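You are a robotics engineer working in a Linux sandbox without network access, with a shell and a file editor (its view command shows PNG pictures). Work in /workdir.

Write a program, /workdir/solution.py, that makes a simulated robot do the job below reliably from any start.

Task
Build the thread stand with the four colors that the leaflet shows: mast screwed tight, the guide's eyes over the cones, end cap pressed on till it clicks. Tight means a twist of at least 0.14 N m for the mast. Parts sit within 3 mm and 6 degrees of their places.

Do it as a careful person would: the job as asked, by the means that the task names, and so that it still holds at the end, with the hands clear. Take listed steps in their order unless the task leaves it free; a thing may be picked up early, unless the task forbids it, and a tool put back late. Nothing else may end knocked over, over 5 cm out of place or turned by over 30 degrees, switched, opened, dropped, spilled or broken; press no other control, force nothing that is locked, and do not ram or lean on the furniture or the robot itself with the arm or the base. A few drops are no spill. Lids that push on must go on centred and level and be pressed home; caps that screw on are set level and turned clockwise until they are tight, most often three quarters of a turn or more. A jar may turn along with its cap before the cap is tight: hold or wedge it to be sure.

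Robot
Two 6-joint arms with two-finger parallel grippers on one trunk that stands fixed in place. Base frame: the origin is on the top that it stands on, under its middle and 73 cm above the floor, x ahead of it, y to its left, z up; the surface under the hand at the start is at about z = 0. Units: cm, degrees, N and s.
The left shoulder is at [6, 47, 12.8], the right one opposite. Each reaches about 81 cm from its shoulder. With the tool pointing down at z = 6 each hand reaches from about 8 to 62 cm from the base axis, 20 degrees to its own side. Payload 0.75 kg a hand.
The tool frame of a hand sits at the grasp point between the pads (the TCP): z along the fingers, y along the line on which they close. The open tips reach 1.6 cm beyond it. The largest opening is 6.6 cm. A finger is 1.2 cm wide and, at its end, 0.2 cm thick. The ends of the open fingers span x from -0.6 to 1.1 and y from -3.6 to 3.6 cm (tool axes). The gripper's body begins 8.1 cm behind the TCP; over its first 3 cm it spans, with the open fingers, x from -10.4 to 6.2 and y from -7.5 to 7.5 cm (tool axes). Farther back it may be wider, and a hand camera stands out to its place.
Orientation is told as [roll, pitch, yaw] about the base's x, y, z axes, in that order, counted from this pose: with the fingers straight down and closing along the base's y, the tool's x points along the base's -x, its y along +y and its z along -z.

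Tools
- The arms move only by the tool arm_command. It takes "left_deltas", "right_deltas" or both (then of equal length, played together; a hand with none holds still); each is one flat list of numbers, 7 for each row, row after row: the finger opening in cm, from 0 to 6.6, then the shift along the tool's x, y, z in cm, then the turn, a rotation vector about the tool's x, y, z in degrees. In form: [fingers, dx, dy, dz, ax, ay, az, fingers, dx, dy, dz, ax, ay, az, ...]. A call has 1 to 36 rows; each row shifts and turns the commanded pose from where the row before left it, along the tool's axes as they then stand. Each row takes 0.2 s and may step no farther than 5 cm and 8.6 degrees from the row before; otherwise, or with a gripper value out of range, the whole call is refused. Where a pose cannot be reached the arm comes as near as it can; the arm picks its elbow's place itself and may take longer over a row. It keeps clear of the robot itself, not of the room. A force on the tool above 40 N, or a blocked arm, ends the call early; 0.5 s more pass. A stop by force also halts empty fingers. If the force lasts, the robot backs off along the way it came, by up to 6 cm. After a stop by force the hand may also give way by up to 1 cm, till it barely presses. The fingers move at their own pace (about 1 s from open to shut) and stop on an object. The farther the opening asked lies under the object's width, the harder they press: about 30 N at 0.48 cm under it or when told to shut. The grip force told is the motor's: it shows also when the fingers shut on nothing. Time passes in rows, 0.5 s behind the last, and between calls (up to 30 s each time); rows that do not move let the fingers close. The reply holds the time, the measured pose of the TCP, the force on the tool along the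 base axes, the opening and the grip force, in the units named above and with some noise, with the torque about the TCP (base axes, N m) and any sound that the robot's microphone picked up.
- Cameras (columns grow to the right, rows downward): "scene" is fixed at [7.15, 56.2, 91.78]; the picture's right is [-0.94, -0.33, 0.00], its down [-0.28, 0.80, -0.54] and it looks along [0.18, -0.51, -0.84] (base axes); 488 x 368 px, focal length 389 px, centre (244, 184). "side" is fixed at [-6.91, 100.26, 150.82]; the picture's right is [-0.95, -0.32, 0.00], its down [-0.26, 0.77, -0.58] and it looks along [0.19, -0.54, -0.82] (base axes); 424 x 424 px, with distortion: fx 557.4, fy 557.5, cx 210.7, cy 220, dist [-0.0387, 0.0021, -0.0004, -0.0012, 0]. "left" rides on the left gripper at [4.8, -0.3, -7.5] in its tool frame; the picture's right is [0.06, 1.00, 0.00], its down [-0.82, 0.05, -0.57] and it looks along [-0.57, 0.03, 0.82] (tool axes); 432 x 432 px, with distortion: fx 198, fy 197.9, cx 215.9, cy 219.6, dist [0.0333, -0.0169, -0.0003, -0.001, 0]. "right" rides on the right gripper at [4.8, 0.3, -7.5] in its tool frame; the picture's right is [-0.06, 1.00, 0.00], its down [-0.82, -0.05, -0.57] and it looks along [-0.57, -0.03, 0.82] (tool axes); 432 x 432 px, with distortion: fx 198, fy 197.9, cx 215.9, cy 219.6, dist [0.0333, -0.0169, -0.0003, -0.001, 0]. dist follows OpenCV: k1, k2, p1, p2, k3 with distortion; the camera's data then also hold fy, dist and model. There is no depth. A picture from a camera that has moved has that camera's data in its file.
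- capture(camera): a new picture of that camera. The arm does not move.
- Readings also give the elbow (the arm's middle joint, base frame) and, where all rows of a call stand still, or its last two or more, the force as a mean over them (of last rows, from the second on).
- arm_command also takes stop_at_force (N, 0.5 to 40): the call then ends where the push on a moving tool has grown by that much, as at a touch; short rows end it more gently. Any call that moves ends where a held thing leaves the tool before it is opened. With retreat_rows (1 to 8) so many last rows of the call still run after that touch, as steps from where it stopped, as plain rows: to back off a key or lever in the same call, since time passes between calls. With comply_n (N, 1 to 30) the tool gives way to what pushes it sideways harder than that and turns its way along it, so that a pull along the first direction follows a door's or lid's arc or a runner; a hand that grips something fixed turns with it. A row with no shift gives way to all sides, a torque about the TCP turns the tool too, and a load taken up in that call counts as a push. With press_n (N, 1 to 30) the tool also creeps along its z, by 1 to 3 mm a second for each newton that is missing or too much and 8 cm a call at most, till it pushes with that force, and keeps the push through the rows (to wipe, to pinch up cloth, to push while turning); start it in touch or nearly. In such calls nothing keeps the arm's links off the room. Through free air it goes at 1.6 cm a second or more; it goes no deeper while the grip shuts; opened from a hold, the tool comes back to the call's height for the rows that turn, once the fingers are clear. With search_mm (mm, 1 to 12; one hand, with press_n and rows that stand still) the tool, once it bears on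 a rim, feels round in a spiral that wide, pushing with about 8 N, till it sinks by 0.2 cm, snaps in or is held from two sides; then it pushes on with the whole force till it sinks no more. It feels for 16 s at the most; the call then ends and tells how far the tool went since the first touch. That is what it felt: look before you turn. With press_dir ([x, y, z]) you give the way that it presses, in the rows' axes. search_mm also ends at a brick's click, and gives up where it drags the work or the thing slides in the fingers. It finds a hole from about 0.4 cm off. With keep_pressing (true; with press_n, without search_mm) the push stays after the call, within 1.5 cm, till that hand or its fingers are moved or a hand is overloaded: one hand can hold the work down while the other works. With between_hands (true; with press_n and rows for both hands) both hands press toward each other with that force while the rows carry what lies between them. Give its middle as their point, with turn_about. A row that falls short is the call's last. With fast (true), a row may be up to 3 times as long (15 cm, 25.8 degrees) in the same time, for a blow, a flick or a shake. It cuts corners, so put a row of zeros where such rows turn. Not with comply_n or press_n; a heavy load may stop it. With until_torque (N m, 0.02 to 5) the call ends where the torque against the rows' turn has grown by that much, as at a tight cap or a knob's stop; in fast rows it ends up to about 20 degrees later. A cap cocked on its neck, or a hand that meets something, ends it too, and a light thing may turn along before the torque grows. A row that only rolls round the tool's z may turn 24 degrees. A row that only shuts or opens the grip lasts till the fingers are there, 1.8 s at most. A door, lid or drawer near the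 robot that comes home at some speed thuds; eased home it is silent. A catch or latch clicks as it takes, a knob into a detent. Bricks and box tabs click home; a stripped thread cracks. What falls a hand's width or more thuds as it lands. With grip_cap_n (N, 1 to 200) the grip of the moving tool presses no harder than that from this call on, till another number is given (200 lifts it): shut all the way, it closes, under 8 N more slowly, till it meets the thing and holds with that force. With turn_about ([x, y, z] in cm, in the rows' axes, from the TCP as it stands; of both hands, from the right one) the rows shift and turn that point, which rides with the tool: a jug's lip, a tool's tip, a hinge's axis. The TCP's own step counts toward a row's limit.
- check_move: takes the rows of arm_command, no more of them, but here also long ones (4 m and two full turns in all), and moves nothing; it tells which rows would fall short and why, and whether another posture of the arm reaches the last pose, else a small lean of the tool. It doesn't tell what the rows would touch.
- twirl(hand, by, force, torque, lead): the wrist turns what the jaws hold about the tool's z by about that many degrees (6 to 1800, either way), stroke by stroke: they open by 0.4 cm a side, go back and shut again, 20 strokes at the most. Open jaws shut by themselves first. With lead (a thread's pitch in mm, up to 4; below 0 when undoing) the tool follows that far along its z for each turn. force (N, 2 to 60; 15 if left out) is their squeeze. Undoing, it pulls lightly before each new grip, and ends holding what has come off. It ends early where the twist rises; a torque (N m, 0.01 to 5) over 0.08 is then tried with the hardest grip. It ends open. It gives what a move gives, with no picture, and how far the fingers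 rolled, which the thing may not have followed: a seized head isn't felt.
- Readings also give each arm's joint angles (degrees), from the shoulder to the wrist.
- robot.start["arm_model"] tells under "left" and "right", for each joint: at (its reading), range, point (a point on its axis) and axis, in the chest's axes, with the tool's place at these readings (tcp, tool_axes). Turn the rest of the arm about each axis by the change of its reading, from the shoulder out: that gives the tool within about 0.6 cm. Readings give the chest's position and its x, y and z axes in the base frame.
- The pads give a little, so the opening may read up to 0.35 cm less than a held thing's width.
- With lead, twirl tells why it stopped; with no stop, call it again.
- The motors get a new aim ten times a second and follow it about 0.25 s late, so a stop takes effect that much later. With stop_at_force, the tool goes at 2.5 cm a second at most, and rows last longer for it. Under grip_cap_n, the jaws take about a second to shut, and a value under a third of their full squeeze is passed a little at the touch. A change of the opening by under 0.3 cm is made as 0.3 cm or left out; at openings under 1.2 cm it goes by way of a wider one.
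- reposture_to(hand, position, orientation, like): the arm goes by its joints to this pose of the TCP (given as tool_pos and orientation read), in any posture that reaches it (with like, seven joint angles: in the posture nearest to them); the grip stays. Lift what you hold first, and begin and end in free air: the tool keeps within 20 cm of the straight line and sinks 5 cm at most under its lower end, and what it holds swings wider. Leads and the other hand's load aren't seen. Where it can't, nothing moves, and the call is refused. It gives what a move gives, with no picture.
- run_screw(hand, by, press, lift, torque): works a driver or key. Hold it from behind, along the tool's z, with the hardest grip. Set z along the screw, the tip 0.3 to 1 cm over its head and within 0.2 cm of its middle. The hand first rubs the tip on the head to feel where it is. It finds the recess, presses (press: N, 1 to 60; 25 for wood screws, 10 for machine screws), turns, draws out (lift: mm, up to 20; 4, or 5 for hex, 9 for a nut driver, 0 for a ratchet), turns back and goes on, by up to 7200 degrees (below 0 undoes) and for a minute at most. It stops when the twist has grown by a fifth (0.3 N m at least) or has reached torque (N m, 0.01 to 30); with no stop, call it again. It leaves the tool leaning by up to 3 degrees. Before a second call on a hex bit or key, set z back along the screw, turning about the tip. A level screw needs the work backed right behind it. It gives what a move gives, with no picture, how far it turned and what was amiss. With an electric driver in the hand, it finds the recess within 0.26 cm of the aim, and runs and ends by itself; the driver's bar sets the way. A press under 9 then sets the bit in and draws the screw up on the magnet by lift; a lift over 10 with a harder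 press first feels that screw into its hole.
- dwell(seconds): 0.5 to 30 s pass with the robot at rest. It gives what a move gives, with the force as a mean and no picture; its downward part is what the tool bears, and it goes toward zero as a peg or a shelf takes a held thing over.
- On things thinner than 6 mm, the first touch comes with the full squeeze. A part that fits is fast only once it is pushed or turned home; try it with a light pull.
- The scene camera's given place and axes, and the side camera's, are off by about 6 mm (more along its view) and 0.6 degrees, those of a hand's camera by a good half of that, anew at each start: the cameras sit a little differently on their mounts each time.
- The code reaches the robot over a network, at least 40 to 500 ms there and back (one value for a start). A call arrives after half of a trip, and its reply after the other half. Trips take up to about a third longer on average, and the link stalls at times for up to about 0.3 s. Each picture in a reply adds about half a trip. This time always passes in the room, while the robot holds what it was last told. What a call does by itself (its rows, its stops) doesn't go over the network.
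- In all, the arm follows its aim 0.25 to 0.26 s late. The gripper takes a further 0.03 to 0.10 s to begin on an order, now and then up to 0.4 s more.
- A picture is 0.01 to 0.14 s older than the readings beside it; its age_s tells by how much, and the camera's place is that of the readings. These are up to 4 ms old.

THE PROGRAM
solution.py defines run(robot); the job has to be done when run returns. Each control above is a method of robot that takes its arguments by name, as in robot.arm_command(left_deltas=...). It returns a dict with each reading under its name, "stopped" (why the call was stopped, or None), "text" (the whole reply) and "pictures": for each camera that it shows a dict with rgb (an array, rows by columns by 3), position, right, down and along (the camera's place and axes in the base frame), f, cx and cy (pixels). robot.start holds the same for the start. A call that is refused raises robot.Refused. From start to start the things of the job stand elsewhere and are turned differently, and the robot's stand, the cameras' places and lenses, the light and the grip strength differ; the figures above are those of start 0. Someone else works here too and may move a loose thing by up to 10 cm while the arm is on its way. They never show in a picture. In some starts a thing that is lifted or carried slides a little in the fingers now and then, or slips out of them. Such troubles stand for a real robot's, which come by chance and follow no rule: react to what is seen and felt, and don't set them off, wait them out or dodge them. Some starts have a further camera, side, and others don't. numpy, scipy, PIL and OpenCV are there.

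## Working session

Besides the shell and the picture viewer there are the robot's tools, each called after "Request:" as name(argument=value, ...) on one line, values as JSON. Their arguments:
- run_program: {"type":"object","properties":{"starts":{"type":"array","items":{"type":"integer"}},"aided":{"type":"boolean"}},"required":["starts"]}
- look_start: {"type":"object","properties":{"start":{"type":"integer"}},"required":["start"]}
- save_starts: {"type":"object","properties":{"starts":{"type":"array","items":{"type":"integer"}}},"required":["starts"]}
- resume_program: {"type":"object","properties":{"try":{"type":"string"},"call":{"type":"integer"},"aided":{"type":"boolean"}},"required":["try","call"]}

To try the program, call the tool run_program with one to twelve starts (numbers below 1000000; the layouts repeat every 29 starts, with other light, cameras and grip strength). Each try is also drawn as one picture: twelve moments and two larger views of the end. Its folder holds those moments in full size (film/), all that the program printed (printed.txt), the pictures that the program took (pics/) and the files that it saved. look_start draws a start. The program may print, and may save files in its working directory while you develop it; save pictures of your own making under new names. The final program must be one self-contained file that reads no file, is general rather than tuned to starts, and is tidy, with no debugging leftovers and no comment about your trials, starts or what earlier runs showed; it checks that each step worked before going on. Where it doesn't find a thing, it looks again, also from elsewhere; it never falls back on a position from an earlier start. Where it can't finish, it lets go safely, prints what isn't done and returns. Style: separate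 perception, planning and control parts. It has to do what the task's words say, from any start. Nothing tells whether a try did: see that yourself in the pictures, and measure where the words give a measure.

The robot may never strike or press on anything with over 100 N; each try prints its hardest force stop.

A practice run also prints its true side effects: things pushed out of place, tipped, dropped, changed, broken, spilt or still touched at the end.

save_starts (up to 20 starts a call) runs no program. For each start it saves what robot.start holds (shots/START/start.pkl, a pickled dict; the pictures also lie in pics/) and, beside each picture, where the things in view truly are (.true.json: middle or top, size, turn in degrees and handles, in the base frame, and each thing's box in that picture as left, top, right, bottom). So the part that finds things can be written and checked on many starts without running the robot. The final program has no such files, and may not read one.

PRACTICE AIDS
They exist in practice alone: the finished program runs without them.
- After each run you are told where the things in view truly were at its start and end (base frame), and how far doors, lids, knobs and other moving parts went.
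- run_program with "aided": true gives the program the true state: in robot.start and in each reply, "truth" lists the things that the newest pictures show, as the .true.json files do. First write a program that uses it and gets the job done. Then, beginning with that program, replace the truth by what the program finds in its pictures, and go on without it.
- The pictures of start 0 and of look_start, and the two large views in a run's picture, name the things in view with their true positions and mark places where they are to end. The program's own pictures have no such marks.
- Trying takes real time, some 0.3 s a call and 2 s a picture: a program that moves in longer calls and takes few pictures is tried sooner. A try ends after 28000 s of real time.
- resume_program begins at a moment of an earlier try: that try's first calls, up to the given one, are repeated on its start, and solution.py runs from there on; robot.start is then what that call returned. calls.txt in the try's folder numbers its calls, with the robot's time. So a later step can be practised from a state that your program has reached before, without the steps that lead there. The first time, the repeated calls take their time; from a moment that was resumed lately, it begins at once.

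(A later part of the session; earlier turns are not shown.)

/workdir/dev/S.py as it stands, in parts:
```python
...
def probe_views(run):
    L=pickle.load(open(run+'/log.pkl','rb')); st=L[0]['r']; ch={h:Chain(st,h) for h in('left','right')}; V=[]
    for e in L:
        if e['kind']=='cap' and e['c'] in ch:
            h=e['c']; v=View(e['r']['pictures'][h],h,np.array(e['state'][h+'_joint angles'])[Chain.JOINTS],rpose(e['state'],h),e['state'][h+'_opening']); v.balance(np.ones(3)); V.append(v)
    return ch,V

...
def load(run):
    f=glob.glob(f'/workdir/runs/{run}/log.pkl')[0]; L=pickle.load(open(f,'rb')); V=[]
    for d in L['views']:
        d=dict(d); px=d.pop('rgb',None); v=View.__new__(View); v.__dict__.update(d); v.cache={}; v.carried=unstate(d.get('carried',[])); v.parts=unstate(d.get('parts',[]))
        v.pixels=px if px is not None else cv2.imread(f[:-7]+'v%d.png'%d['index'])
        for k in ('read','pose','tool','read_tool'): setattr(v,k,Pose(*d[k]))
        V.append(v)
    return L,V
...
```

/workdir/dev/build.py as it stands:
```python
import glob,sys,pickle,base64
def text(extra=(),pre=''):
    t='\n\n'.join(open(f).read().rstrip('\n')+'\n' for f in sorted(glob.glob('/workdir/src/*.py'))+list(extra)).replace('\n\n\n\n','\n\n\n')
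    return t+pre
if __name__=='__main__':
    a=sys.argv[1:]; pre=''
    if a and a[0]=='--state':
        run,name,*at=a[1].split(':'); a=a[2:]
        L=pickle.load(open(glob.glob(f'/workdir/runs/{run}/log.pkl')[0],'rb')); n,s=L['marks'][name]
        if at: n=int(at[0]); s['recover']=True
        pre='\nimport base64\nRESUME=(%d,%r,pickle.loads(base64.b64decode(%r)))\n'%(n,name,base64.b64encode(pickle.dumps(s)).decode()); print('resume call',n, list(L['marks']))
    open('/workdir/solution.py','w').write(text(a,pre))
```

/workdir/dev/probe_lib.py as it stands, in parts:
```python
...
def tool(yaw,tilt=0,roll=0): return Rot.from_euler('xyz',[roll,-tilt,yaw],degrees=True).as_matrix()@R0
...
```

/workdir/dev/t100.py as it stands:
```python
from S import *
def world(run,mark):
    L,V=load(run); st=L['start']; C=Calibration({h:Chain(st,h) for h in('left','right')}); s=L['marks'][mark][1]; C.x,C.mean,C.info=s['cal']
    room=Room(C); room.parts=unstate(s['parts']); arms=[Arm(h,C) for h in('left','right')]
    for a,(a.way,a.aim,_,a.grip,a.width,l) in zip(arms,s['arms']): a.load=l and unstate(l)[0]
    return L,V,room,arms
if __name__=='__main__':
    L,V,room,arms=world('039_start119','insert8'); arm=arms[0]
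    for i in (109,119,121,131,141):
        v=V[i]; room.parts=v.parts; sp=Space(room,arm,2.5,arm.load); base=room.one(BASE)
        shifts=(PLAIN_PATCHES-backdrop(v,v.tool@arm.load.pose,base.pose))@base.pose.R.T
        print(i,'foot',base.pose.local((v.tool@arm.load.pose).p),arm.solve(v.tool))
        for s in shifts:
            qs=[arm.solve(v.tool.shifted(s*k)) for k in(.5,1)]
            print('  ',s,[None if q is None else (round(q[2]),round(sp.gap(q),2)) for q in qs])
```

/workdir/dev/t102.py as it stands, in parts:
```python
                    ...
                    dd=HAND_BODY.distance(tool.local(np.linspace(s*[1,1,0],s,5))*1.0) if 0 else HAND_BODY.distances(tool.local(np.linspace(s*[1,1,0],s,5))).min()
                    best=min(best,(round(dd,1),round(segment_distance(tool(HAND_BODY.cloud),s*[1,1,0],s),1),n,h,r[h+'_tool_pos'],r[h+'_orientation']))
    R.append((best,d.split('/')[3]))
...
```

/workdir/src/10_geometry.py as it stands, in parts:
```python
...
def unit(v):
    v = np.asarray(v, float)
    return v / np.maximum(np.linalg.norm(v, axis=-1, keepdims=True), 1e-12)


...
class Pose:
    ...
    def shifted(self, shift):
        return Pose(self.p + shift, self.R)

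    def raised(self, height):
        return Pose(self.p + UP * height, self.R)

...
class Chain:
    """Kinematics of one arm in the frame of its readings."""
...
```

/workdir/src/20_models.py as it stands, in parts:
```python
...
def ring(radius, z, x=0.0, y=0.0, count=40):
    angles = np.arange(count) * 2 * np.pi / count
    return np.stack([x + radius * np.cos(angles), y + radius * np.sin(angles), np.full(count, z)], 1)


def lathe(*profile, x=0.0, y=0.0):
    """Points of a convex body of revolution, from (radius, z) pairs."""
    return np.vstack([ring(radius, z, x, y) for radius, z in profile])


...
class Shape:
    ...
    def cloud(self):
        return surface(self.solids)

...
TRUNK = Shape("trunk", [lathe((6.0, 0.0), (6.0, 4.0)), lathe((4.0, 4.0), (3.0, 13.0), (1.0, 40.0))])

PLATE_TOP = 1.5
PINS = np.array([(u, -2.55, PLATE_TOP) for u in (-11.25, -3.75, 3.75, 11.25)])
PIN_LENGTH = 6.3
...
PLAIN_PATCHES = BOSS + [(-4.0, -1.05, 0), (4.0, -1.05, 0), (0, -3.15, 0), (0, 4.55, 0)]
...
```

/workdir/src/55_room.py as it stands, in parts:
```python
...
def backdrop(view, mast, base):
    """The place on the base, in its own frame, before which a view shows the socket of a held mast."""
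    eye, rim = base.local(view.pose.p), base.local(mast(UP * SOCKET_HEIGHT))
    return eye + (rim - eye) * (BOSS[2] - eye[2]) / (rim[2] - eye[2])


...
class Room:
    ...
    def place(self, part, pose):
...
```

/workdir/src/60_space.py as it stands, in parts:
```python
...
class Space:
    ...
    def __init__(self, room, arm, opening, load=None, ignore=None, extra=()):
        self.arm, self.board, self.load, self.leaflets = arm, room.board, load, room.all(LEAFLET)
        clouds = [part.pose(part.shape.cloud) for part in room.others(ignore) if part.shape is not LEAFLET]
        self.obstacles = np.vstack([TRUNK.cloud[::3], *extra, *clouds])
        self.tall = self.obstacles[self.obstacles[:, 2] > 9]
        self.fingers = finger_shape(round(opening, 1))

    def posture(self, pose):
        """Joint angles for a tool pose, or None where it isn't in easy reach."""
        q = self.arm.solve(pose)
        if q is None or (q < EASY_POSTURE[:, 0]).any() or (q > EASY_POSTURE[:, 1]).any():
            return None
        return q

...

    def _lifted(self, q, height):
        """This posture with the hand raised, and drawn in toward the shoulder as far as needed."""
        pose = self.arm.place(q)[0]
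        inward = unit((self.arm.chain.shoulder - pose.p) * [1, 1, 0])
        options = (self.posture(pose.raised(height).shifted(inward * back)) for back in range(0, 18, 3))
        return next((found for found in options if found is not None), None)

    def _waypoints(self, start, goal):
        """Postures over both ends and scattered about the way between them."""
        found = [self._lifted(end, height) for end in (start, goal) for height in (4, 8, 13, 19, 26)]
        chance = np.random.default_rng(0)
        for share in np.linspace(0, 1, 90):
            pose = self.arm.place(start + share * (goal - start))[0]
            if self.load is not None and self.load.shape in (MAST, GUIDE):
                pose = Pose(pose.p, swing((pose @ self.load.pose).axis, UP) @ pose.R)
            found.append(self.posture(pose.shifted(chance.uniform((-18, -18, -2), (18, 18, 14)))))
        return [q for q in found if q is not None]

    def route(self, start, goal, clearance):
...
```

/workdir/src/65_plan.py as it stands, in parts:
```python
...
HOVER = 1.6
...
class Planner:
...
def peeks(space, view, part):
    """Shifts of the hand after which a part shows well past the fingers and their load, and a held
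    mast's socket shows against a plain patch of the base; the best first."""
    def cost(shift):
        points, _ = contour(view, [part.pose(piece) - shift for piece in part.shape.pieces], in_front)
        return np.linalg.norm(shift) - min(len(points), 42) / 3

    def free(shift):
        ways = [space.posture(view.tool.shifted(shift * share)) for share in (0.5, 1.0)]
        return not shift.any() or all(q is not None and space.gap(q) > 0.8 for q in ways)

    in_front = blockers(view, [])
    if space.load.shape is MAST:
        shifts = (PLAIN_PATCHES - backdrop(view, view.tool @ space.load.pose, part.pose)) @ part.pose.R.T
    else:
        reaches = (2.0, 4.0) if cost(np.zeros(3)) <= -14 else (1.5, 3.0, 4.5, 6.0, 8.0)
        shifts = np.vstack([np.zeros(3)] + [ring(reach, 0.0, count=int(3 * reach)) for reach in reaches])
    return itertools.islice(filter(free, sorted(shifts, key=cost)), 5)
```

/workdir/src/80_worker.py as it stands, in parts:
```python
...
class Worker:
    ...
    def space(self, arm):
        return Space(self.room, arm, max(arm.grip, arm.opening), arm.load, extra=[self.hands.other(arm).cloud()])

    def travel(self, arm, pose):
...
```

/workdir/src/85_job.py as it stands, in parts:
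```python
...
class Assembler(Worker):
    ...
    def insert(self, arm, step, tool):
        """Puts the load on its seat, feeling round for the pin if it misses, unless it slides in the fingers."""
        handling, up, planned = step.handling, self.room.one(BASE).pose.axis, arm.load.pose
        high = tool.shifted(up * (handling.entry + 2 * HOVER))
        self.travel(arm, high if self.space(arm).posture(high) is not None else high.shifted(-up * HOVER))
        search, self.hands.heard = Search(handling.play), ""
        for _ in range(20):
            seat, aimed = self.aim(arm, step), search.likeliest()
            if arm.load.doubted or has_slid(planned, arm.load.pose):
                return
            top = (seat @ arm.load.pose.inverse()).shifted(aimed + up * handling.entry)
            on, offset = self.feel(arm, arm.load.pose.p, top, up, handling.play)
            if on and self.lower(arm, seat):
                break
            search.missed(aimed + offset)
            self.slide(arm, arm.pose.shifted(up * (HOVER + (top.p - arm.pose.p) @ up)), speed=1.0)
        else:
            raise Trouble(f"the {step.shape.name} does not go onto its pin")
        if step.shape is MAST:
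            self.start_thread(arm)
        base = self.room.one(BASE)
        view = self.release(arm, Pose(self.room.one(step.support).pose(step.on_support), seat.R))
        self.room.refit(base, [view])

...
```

```bash
cd /workdir/dev && cat > t104.py <<'E'
from t100 import *
import re,collections
K=collections.Counter()
for d in sorted(glob.glob('/workdir/runs/03[0-9]_start*/log.pkl')):
    L=pickle.load(open(d,'rb')); last=-9
    for n,k,r in L['calls']:
        for l in r.get('text','').split('\n'):
            if l.startswith(('left ','right ')) and 'joints allow' not in l:
                K[re.sub(r'[-\d.]+','N',l)[:130]]+=1; h=l.split()[0]
                if n>last+1: print(d.split('/')[3],n,r[h+'_tool_pos'],r[h+'_orientation'],np.array(r[h+'_joint angles'])[Chain.JOINTS].round(0),l[l.find('('):][:90])
                last=n
print(K)
E
python3 t104.py | tail -40
```

```text
035_start28 487 [23.54, 51.1, 2.69] [1.5, -20.8, -53.8] [ -36.  -20.  156.   29.   46. -111.] (row 5: the arm would meet the robot's body; short by 0.4 cm and 0.0 degrees)
039_start115 457 [22.93, 51.95, 5.67] [1.5, -21.3, -46.2] [ -40.  -28.  155.   26.   54. -102.] (row 3: the arm would meet the robot's body; short by 1.7 cm and 0.0 degrees)
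039_start115 503 [23.19, 51.88, 5.05] [1.5, -21.2, -50.5] [ -40.  -26.  154.   27.   53. -107.] (row 3: the arm would meet the robot's body; short by 1.1 cm and 0.0 degrees)
039_start115 549 [23.2, 51.8, 4.93] [1.4, -21.1, -49.9] [ -39.  -26.  154.   27.   52. -106.] (row 3: the arm would meet the robot's body; short by 1.1 cm and 0.0 degrees)
039_start115 595 [22.96, 51.83, 5.69] [1.8, -21.2, -43.0] [-40. -30. 156.  26.  53. -98.] (row 3: the arm would meet the robot's body; short by 1.8 cm and 1.0 degrees)
039_start115 641 [23.62, 51.2, 2.69] [0.8, -21.2, -50.6] [ -37.  -20.  156.   30.   46. -109.] (row 5: the arm would meet the robot's body; short by 0.3 cm and 0.0 degrees)
039_start115 645 [23.55, 51.14, 2.65] [0.7, -21.1, -50.7] [ -37.  -20.  156.   30.   46. -109.] (row 1: the arm would meet the robot's body; short by 0.3 cm and 1.0 degrees)
Counter({"left hand out of reach, approached as far as the arm can: row N (row N: the arm would meet the robot's body; short by N cm and N d": 29})
```

```bash
cd /workdir && cp -r src src_old_039 && python3 - <<'E'
p='src/60_space.py'; s=open(p).read()
s=s.replace('''        self.obstacles = np.vstack([TRUNK.cloud[::3], *extra, *clouds])
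''','''        self.obstacles = np.vstack([TRUNK.cloud[::3], ARM_FOOT + arm.chain.shoulder, *extra, *clouds])
''')
s=s.replace('''    def _lifted(self, q, height):
        """This posture with the hand raised, and drawn in toward the shoulder as far as needed."""
        pose = self.arm.place(q)[0]
        inward = unit((self.arm.chain.shoulder - pose.p) * [1, 1, 0])
        options = (self.posture(pose.raised(height).shifted(inward * back)) for back in range(0, 18, 3))
        return next((found for found in options if found is not None), None)

    def _waypoints(self, start, goal):
        """Postures over both ends and scattered about the way between them."""
        found = [self._lifted(end, height) for end in (start, goal) for height in (4, 8, 13, 19, 26)]
''','''    def drawn_in(self, pose, distances):
        """A tool pose drawn toward the shoulder by the first of these distances that brings it in reach; or None."""
        inward = unit((self.arm.chain.shoulder - pose.p) * [1, 1, 0])
        options = (pose.shifted(inward * distance) for distance in distances)
        return next((option for option in options if self.posture(option) is not None), None)

    def _waypoints(self, start, goal):
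        """Postures over both ends and scattered about the way between them."""
        poses = [self.drawn_in(self.arm.place(end)[0].raised(height), range(0, 18, 3))
                 for end in (start, goal) for height in (4, 8, 13, 19, 26)]
''')
s=s.replace('''            found.append(self.posture(pose.shifted(chance.uniform((-18, -18, -2), (18, 18, 14)))))
        return [q for q in found if q is not None]
''','''            poses.append(pose.shifted(chance.uniform((-18, -18, -2), (18, 18, 14))))
        return [q for q in map(self.posture, filter(None, poses)) if q is not None]
''')
open(p,'w').write(s)
p='src/20_models.py'; s=open(p).read()
s=s.replace('''
PLATE_TOP = 1.5''','''ARM_FOOT = lathe(*((8.3, z) for z in (-11, -8, -5, -2, 1)))  # points that a hand must keep off, from its shoulder

PLATE_TOP = 1.5''')
open(p,'w').write(s)
p='src/85_job.py'; s=open(p).read()
s=s.replace('''        high = tool.shifted(up * (handling.entry + 2 * HOVER))
        self.travel(arm, high if self.space(arm).posture(high) is not None else high.shifted(-up * HOVER))
''','''        hover = tool.shifted(up * (handling.entry + HOVER))
        self.travel(arm, self.space(arm).drawn_in(hover.shifted(up * HOVER), (0, 0.6, 1.2, 1.8)) or hover)
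''')
open(p,'w').write(s)
p='src/65_plan.py'; s=open(p).read()
s=s.replace('''        shifts = (PLAIN_PATCHES - backdrop(view, view.tool @ space.load.pose, part.pose)) @ part.pose.R.T
    else:
        reaches = (2.0, 4.0) if cost(np.zeros(3)) <= -14 else (1.5, 3.0, 4.5, 6.0, 8.0)
        shifts = np.vstack([np.zeros(3)] + [ring(reach, 0.0, count=int(3 * reach)) for reach in reaches])
    return itertools.islice(filter(free, sorted(shifts, key=cost)), 5)''','''        shifts = sorted((PLAIN_PATCHES - backdrop(view, view.tool @ space.load.pose, part.pose)) @ part.pose.R.T, key=cost)
        shifts += [shift + 0.7 * part.pose.R[:, 1] for shift in shifts] + [np.zeros(3)]
    else:
        reaches = (2.0, 4.0) if cost(np.zeros(3)) <= -14 else (1.5, 3.0, 4.5, 6.0, 8.0)
        shifts = sorted(np.vstack([np.zeros(3)] + [ring(reach, 0.0, count=int(3 * reach)) for reach in reaches]), key=cost)
    return itertools.islice(filter(free, shifts), 5)''')
open(p,'w').write(s)
E
grep -n "class Pose" -A12 src/10_geometry.py | head -30; cat dev/dry.py | head -70
```

```text
56:class Pose:
57-    """A rigid transform: position p (cm) and axes R (columns)."""
58-
59-    def __init__(self, p=(0.0, 0.0, 0.0), R=None):
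60-        self.p = np.array(p, float)
61-        self.R = np.eye(3) if R is None else np.array(R, float)
62-
63-    def __matmul__(self, other):
64-        return Pose(self.p + self.R @ other.p, self.R @ other.R)
65-
66-    def __call__(self, points):
67-        return np.asarray(points, float) @ self.R.T + self.p
68-
"""Kinematic dry run of the planning on all layouts."""
from t17 import *
import traceback
KN={'cone stand base':BASE,'cone holder':HOLDER,'mast':MAST,'peg block':PEG_BLOCK,'end cap':CAP,'thread guide':GUIDE,'leaflet':LEAFLET,**{c+' thread cone':CONES[c] for c in THREAD_COLOURS}}
def parts_of(s):
    T=truth(s); out=[]; tb=[t for t in T if t['name']=='green work board'][0]
    for t in T:
        sh=KN.get(t['name'])
        if sh is None: continue
        x,y,z=t['centre']; z0=t['foot_top_z'][0]; tilt=t.get('tilt',0)
        if sh is LEAFLET: p=flat_pose(x,y,0,t['yaw']+90)@Pose((-9.9,0,0))
        elif sh is BASE:
            p=flat_pose(x,y,.9,t['yaw']); p=p.turned([0,-tilt,0],np.array([21,y,.9])); p=p.shifted(np.r_[(np.array([x,y,z])-p(sh.middle))[:2],0])
        elif sh is GUIDE: p=flat_pose(x,y,z0,t['yaw'])@Pose((0,2.85,0))
        elif sh is PEG_BLOCK: p=flat_pose(x,y,z0,t['yaw'])
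        elif tilt>45:
            p=Pose(R=rot(UP*(AZ+(94 if sh is CAP else -81)))@rot([0,tilt,0])); g=.9*(abs(y-tb['centre'][1])<45 and abs(x-34.5)<13.5); p=p.shifted(np.array([x,y,0])-p(sh.middle)*[1,1,0]); p=p.raised(g-p(sh.corners)[:,2].min())
        elif tilt>0:
            p=Pose(R=rot([-tilt*np.sign(y),0,0])); p=p.shifted(np.array([x,y,z])-p(sh.middle))
        else: p=flat_pose(x,y,z0)
        out.append(Part(sh,p))
    return tb['centre'],out
class Robot: pass
class DryHands(Hands):
    def send(self,rows,**o): return False
    def follow(self,paths,speed=3.5,free=True,**o):
        for a,p in paths.items():
            self.rows+=len(a.paced(p,speed))+3; a.read_q=p[-1]-self.calibration.offsets(a.hand,p[-1]); a.opening=a.grip or a.opening
            if a.load and a.load.shape in(MAST,GUIDE):
                t=max((a.place(q)[0]@a.load.pose).tilt for q in p)
                if t>15: log.append('tilt%d'%t)
        if 'until_torque' in o: self.turn+=1; return self.turn>2
    def set_grip(self,a,o,**k): a.grip=o; a.opening=o or self.w
class V: pass
Hands.look=lambda self,a: (lambda v:(setattr(v,"tool",a.pose),v)[1])(V())
class Dry(Assembler):
    def look(self,a): v=V(); v.tool=a.pose; return v
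    def pick(self,part,arm,hold,tool,lift):
        self.hands.w=hold.width; log.append('%s%d'%(arm.hand[0].upper(),hold.lean)+('h' if part.shape is GUIDE and hold.width>2 else 'b' if part.shape is GUIDE and hold.width<1 else '')); super().pick(part,arm,hold,tool,lift)
    def insert(self,arm,step,tool):
        q=arm.solve(tool.raised(step.handling.entry+HOVER)); c=Planner(self.room,self.arms,step).fitting(arm,held(arm.load,arm.width))[0]
        if c>6: log.append('(c%d e%d)'%(c,q[2]))
        super().insert(arm,step,tool)
    def put_down(self,arm,tool): log.append('>(%d,%d)'%tuple(tool.p[:2])); super().put_down(arm,tool)
    def press_cap(self):
        a,h=touching_plan(self.room,self.arms,self.room.one(CAP),DOME_HOLDS); log.append('dome%s%d/e%d'%(a.hand[0],h.lean,a.solve(self.room.one(CAP).pose@h.pose)[2]))
        try: super().press_cap()
        except Trouble as t:
            if 'click' not in str(t): raise
        self.hands.heard='snap'
    def tighten(self,arm,path): log.append('screw %s%d/%d'%(arm.hand[0].upper(),angle_between(arm.pose.axis,-self.room.one(BASE).pose.axis),10*len(path))); return True
    def inspect(self,part):
        arm=min(self.arms,key=lambda arm:flat_distance(arm.chain.shoulder,part.middle)); self.park(self.hands.other(arm)); arm.grip=6.6
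        P=side_views(self.space(arm),part.middle); log.append('i%d'%len(P))
        for p in P: self.travel(arm,p)
    def start_thread(self,arm): q=arm.pose; super().start_thread(arm); self.hands.turn=0; log.append('t%d'%np.linalg.norm(rotvec(q.R.T@arm.pose.R)))
    def lower(self,arm,seat):
        super().lower(arm,seat); self.slide(arm,seat@arm.load.pose.inverse()); return True
    def screw(self): self.hands.w=2.5; super().screw()
    def align_guide(self): a,h=touching_plan(self.room,self.arms,self.room.one(GUIDE),BAR_HOLDS); log.append('bar%s%d'%(a.hand[0],h.lean)); super().align_guide()
Room.refit=lambda *a:True
import S
S.peeks=lambda *a:[np.zeros(3)]
_route=Space.route
def route(self,a,b,c):
    r=_route(self,a,b,c)
    if r is None: log.append('!%.0f'%c)
    return r
Space.route=route
AZ=0
```

```bash
cd /workdir && python3 - <<'E'
p='src/60_space.py'; s=open(p).read()
s=s.replace('''        self.obstacles = np.vstack([TRUNK.cloud[::3], ARM_FOOT + arm.chain.shoulder, *extra, *clouds])
        self.tall = self.obstacles[self.obstacles[:, 2] > 9]
''','''        points = np.vstack([TRUNK.cloud[::3], *extra, *clouds])
        self.obstacles, self.tall = np.vstack([points, ARM_FOOT + arm.chain.shoulder]), points[points[:, 2] > 9]
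''')
open(p,'w').write(s)
E
cd dev && time python3 dry.py 2>&1 | cut -c1-230
```

```text
0 19s/393s |L10|L0|L0|L10|cR0|cR0|cR10|cR0>(13,-10)L10|M L0 !4 t159 screw L0/320|G L10|C  i3L0 domel0/e50 barl0
1 21s/419s |L10|L0|L0|L0|cR0|cR0|cR10|cR0>(13,5)L0|M L0 t149 screw L0/320|G R0>(40,-1)L10|C  i3L20 domel0/e50 barr0
2 14s/397s |L0|L0|L0|L0|cR0>(13,8)L0|cR29|cR20|cR0|M L0 t150 screw L0/320|G L10|C  i3L0 domel0/e75 barl0
3 17s/416s |L0|L0|L0|L20|cR20|cR0|cR52>(13,-31)R0|cR0|M L22 t50 screw R0/320|G R0>(37,-20)R29h (c7 e36) tilt17|C  i3L29 domer10/e47 barr0
4 17s/392s |L0|L0|L10|L20|cR20|cR10|cR0|cR0|M L8 t110 screw L0/320|G L10>(37,15)L29 (c9 e30)|C  i3L20 domel20/e56 barl0
5 18s/401s |L20|L0|L10|L10|cR0|cR0|cR20 (c6 e53)|cR0>(13,5)L0|M L0 t149 screw L0/320|G L10>(34,31)L20|C  i3L10 domel10/e48 barl0
6 16s/399s |L0|L0|L0|L0|cR29|cR10|cR52>(13,-26)R0|cR0|M L8 t110 screw R0/320|G L10|C  i3L10 domer10/e39 barr0
7 27s/407s |L20|L0|L0|L0|cR0|cR0|cR0|cR10|M L8 !4 t80 screw R0/320|G L10>(31,32)L29 (c7 e39)|C  i3L20 domer10/e57 barl0
8 16s/402s |L0|L0|L0|L10|cR0>(13,6)L0|cR20|cR10|cR0|M L8 t150 screw L0/320|G L10>(40,27)L10|C  i3L10 domel10/e46 barl0
9 15s/390s |L0|L0|L0|L10|cR0>(13,6)L0|cR20|cR10|cR0|M L8 t150 screw L0/320|G L10h !4|C  i3L10 domel10/e46 barl0
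10 19s/394s |L10|L0|L0|L10|cR0|cR0|cR10|cR20|M L8 !4 t110 screw R0/320|G L20 (c7 e28)|C  i3L10 domer10/e53 barl0
11 18s/416s |L20|L0|L0|L10|cR0|cR0|cR10|cR0>(13,5)L0|M L0 t149 screw L0/320|G L0>(34,35)L10|C  i3L10 domel10/e52 barr0
12 14s/355s |L0|L0|L0|L20|cR29|cR10|cR0|cR0|M L14 t70 screw L11/150|G L10h>(43,26)L29 (c7 e42)|C  i3L20 domel20/e46 barr0
13 21s/424s |L10|L0|L0|L20|cR52>(13,-14)R0|cR0|cR20 (c6 e52)|cR0>(13,5)L0|M L0 t149 screw L0/320|G L10>(34,31)L10|C  i3L10 domel10/e56 barr0
14 20s/424s |L20|L0|L0|L0|cR0|cR0|cR52>(36,-34)R10|cR0>(13,5)L0|M L8 t140 screw L0/320|G R0>(40,-22)R20 (c6 e31)|C  i3L10 domel10/e43 barl0
15 15s/400s |L0|L0|L0|L10 !4|cR0>(28,0)L0|cR29|cR10|cR0|M L0 t160 screw L0/320|G L0|C  i3L0 domel0/e60 barl0
16 20s/402s |L0|L0|L0|L20|cR29|cR10|cR0|cR0|M L14 t70 screw L11/150|G L10h>(43,26)L29 (c7 e42)|C  i3L55>(13,-13) !4 i3L20 domel20/e46 barr0
17 14s/381s |L10|L0|L0|L0|cR0|cR0|cR0|cR20|M L0 t159 screw L0/320|G R20|C  i3L0 domel0/e50 barr0
18 14s/353s |L0|L0|L0|L20|cR29|cR10|cR0|cR0|M L14 t70 screw L11/150|G L10h>(43,26)L29 (c7 e42)|C  i3L20 domel20/e46 barr0
19 17s/402s |L10|L0|L0|L0|cR0|cR0|cR10|cR10>(13,9)L0|M L0 t149 screw L0/320|G L10>(37,28)L10|C  i3L10 domel10/e57 barr0
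20 15s/379s |L0|L0|L0|L20|cR0>(13,5)L0|cR10|cR0|cR0|M L14 t70 screw L11/150|G L0>(40,26)L29 (c7 e42)|C  i3L20 domel20/e46 barr0
21 13s/388s |L0|L0|L10|L0>(16,-6)R0|cR20|cR0|cR0|cR0|M L22 t40 screw R15/180|G R0>(40,-19) !4R20|C  i3L29 domer20/e50 barl0
23 16s/407s |L0|L0|L0|L10 !4|cR10|cL20|cR0>(13,3)L0|cL29|M L0 t149 screw L0/320|G L10|C  i3L0 domel0/e77 barl0
24 13s/371s |L0|L0|L0|L20|cR29|cR10|cR0|cR0|M L14 t70 screw L11/150|G R10>(37,-17)R40 (c12 e32) tilt18|C  i3L20 domel20/e46 barr0
25 14s/391s |L0|L0|L10|L10>(16,-10)R0|cR20|cR0|cR0|cR0|M L22 t40 screw R15/170|G R0>(34,-41)R20 tilt23|C  i3L29 domer20/e50 barl0
26 17s/408s |L0|L0|L0|L10|cR0|cR10|cR0>(13,2)L0|cR0>(13,2)L0|M L0 !4 t150 screw L0/320|G L0|C  i3L0 domel0/e61 barl0
27 14s/350s |L0|L0|L0|L20|cR29|cR10|cR0|cR0|M L14 t70 screw L11/150|G L10h>(43,26)L29 (c7 e42)|C  i3L20 domel20/e46 barr0
28 15s/393s |L0|L0|L0|L20|cR0>(13,5)L0|cR10|cR0|cR0|M L14 t70 screw L11/150|G L10h>(31,25)L29 (c7 e43) tilt19|C  i3L20 domel20/e46 barr0
real	7m48.444s
user	7m49.799s
sys	0m0.140s
```

```bash
cd /workdir && sed -i "s/extra = \[l for l in r\['text'\].split('\\\\n') if not l.startswith(('left', 'right', 'clock', 'chest', 'stops so far'))\]/extra = [l for l in r['text'].split('\\\\n') if 'out of reach' in l or not l.startswith(('left', 'right', 'clock', 'chest', 'stops so far'))]/" dev/rec.py && grep -c "out of reach" dev/rec.py && python3 dev/build.py dev/rec.py && python3 -c "import solution"
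```

```text
1
```

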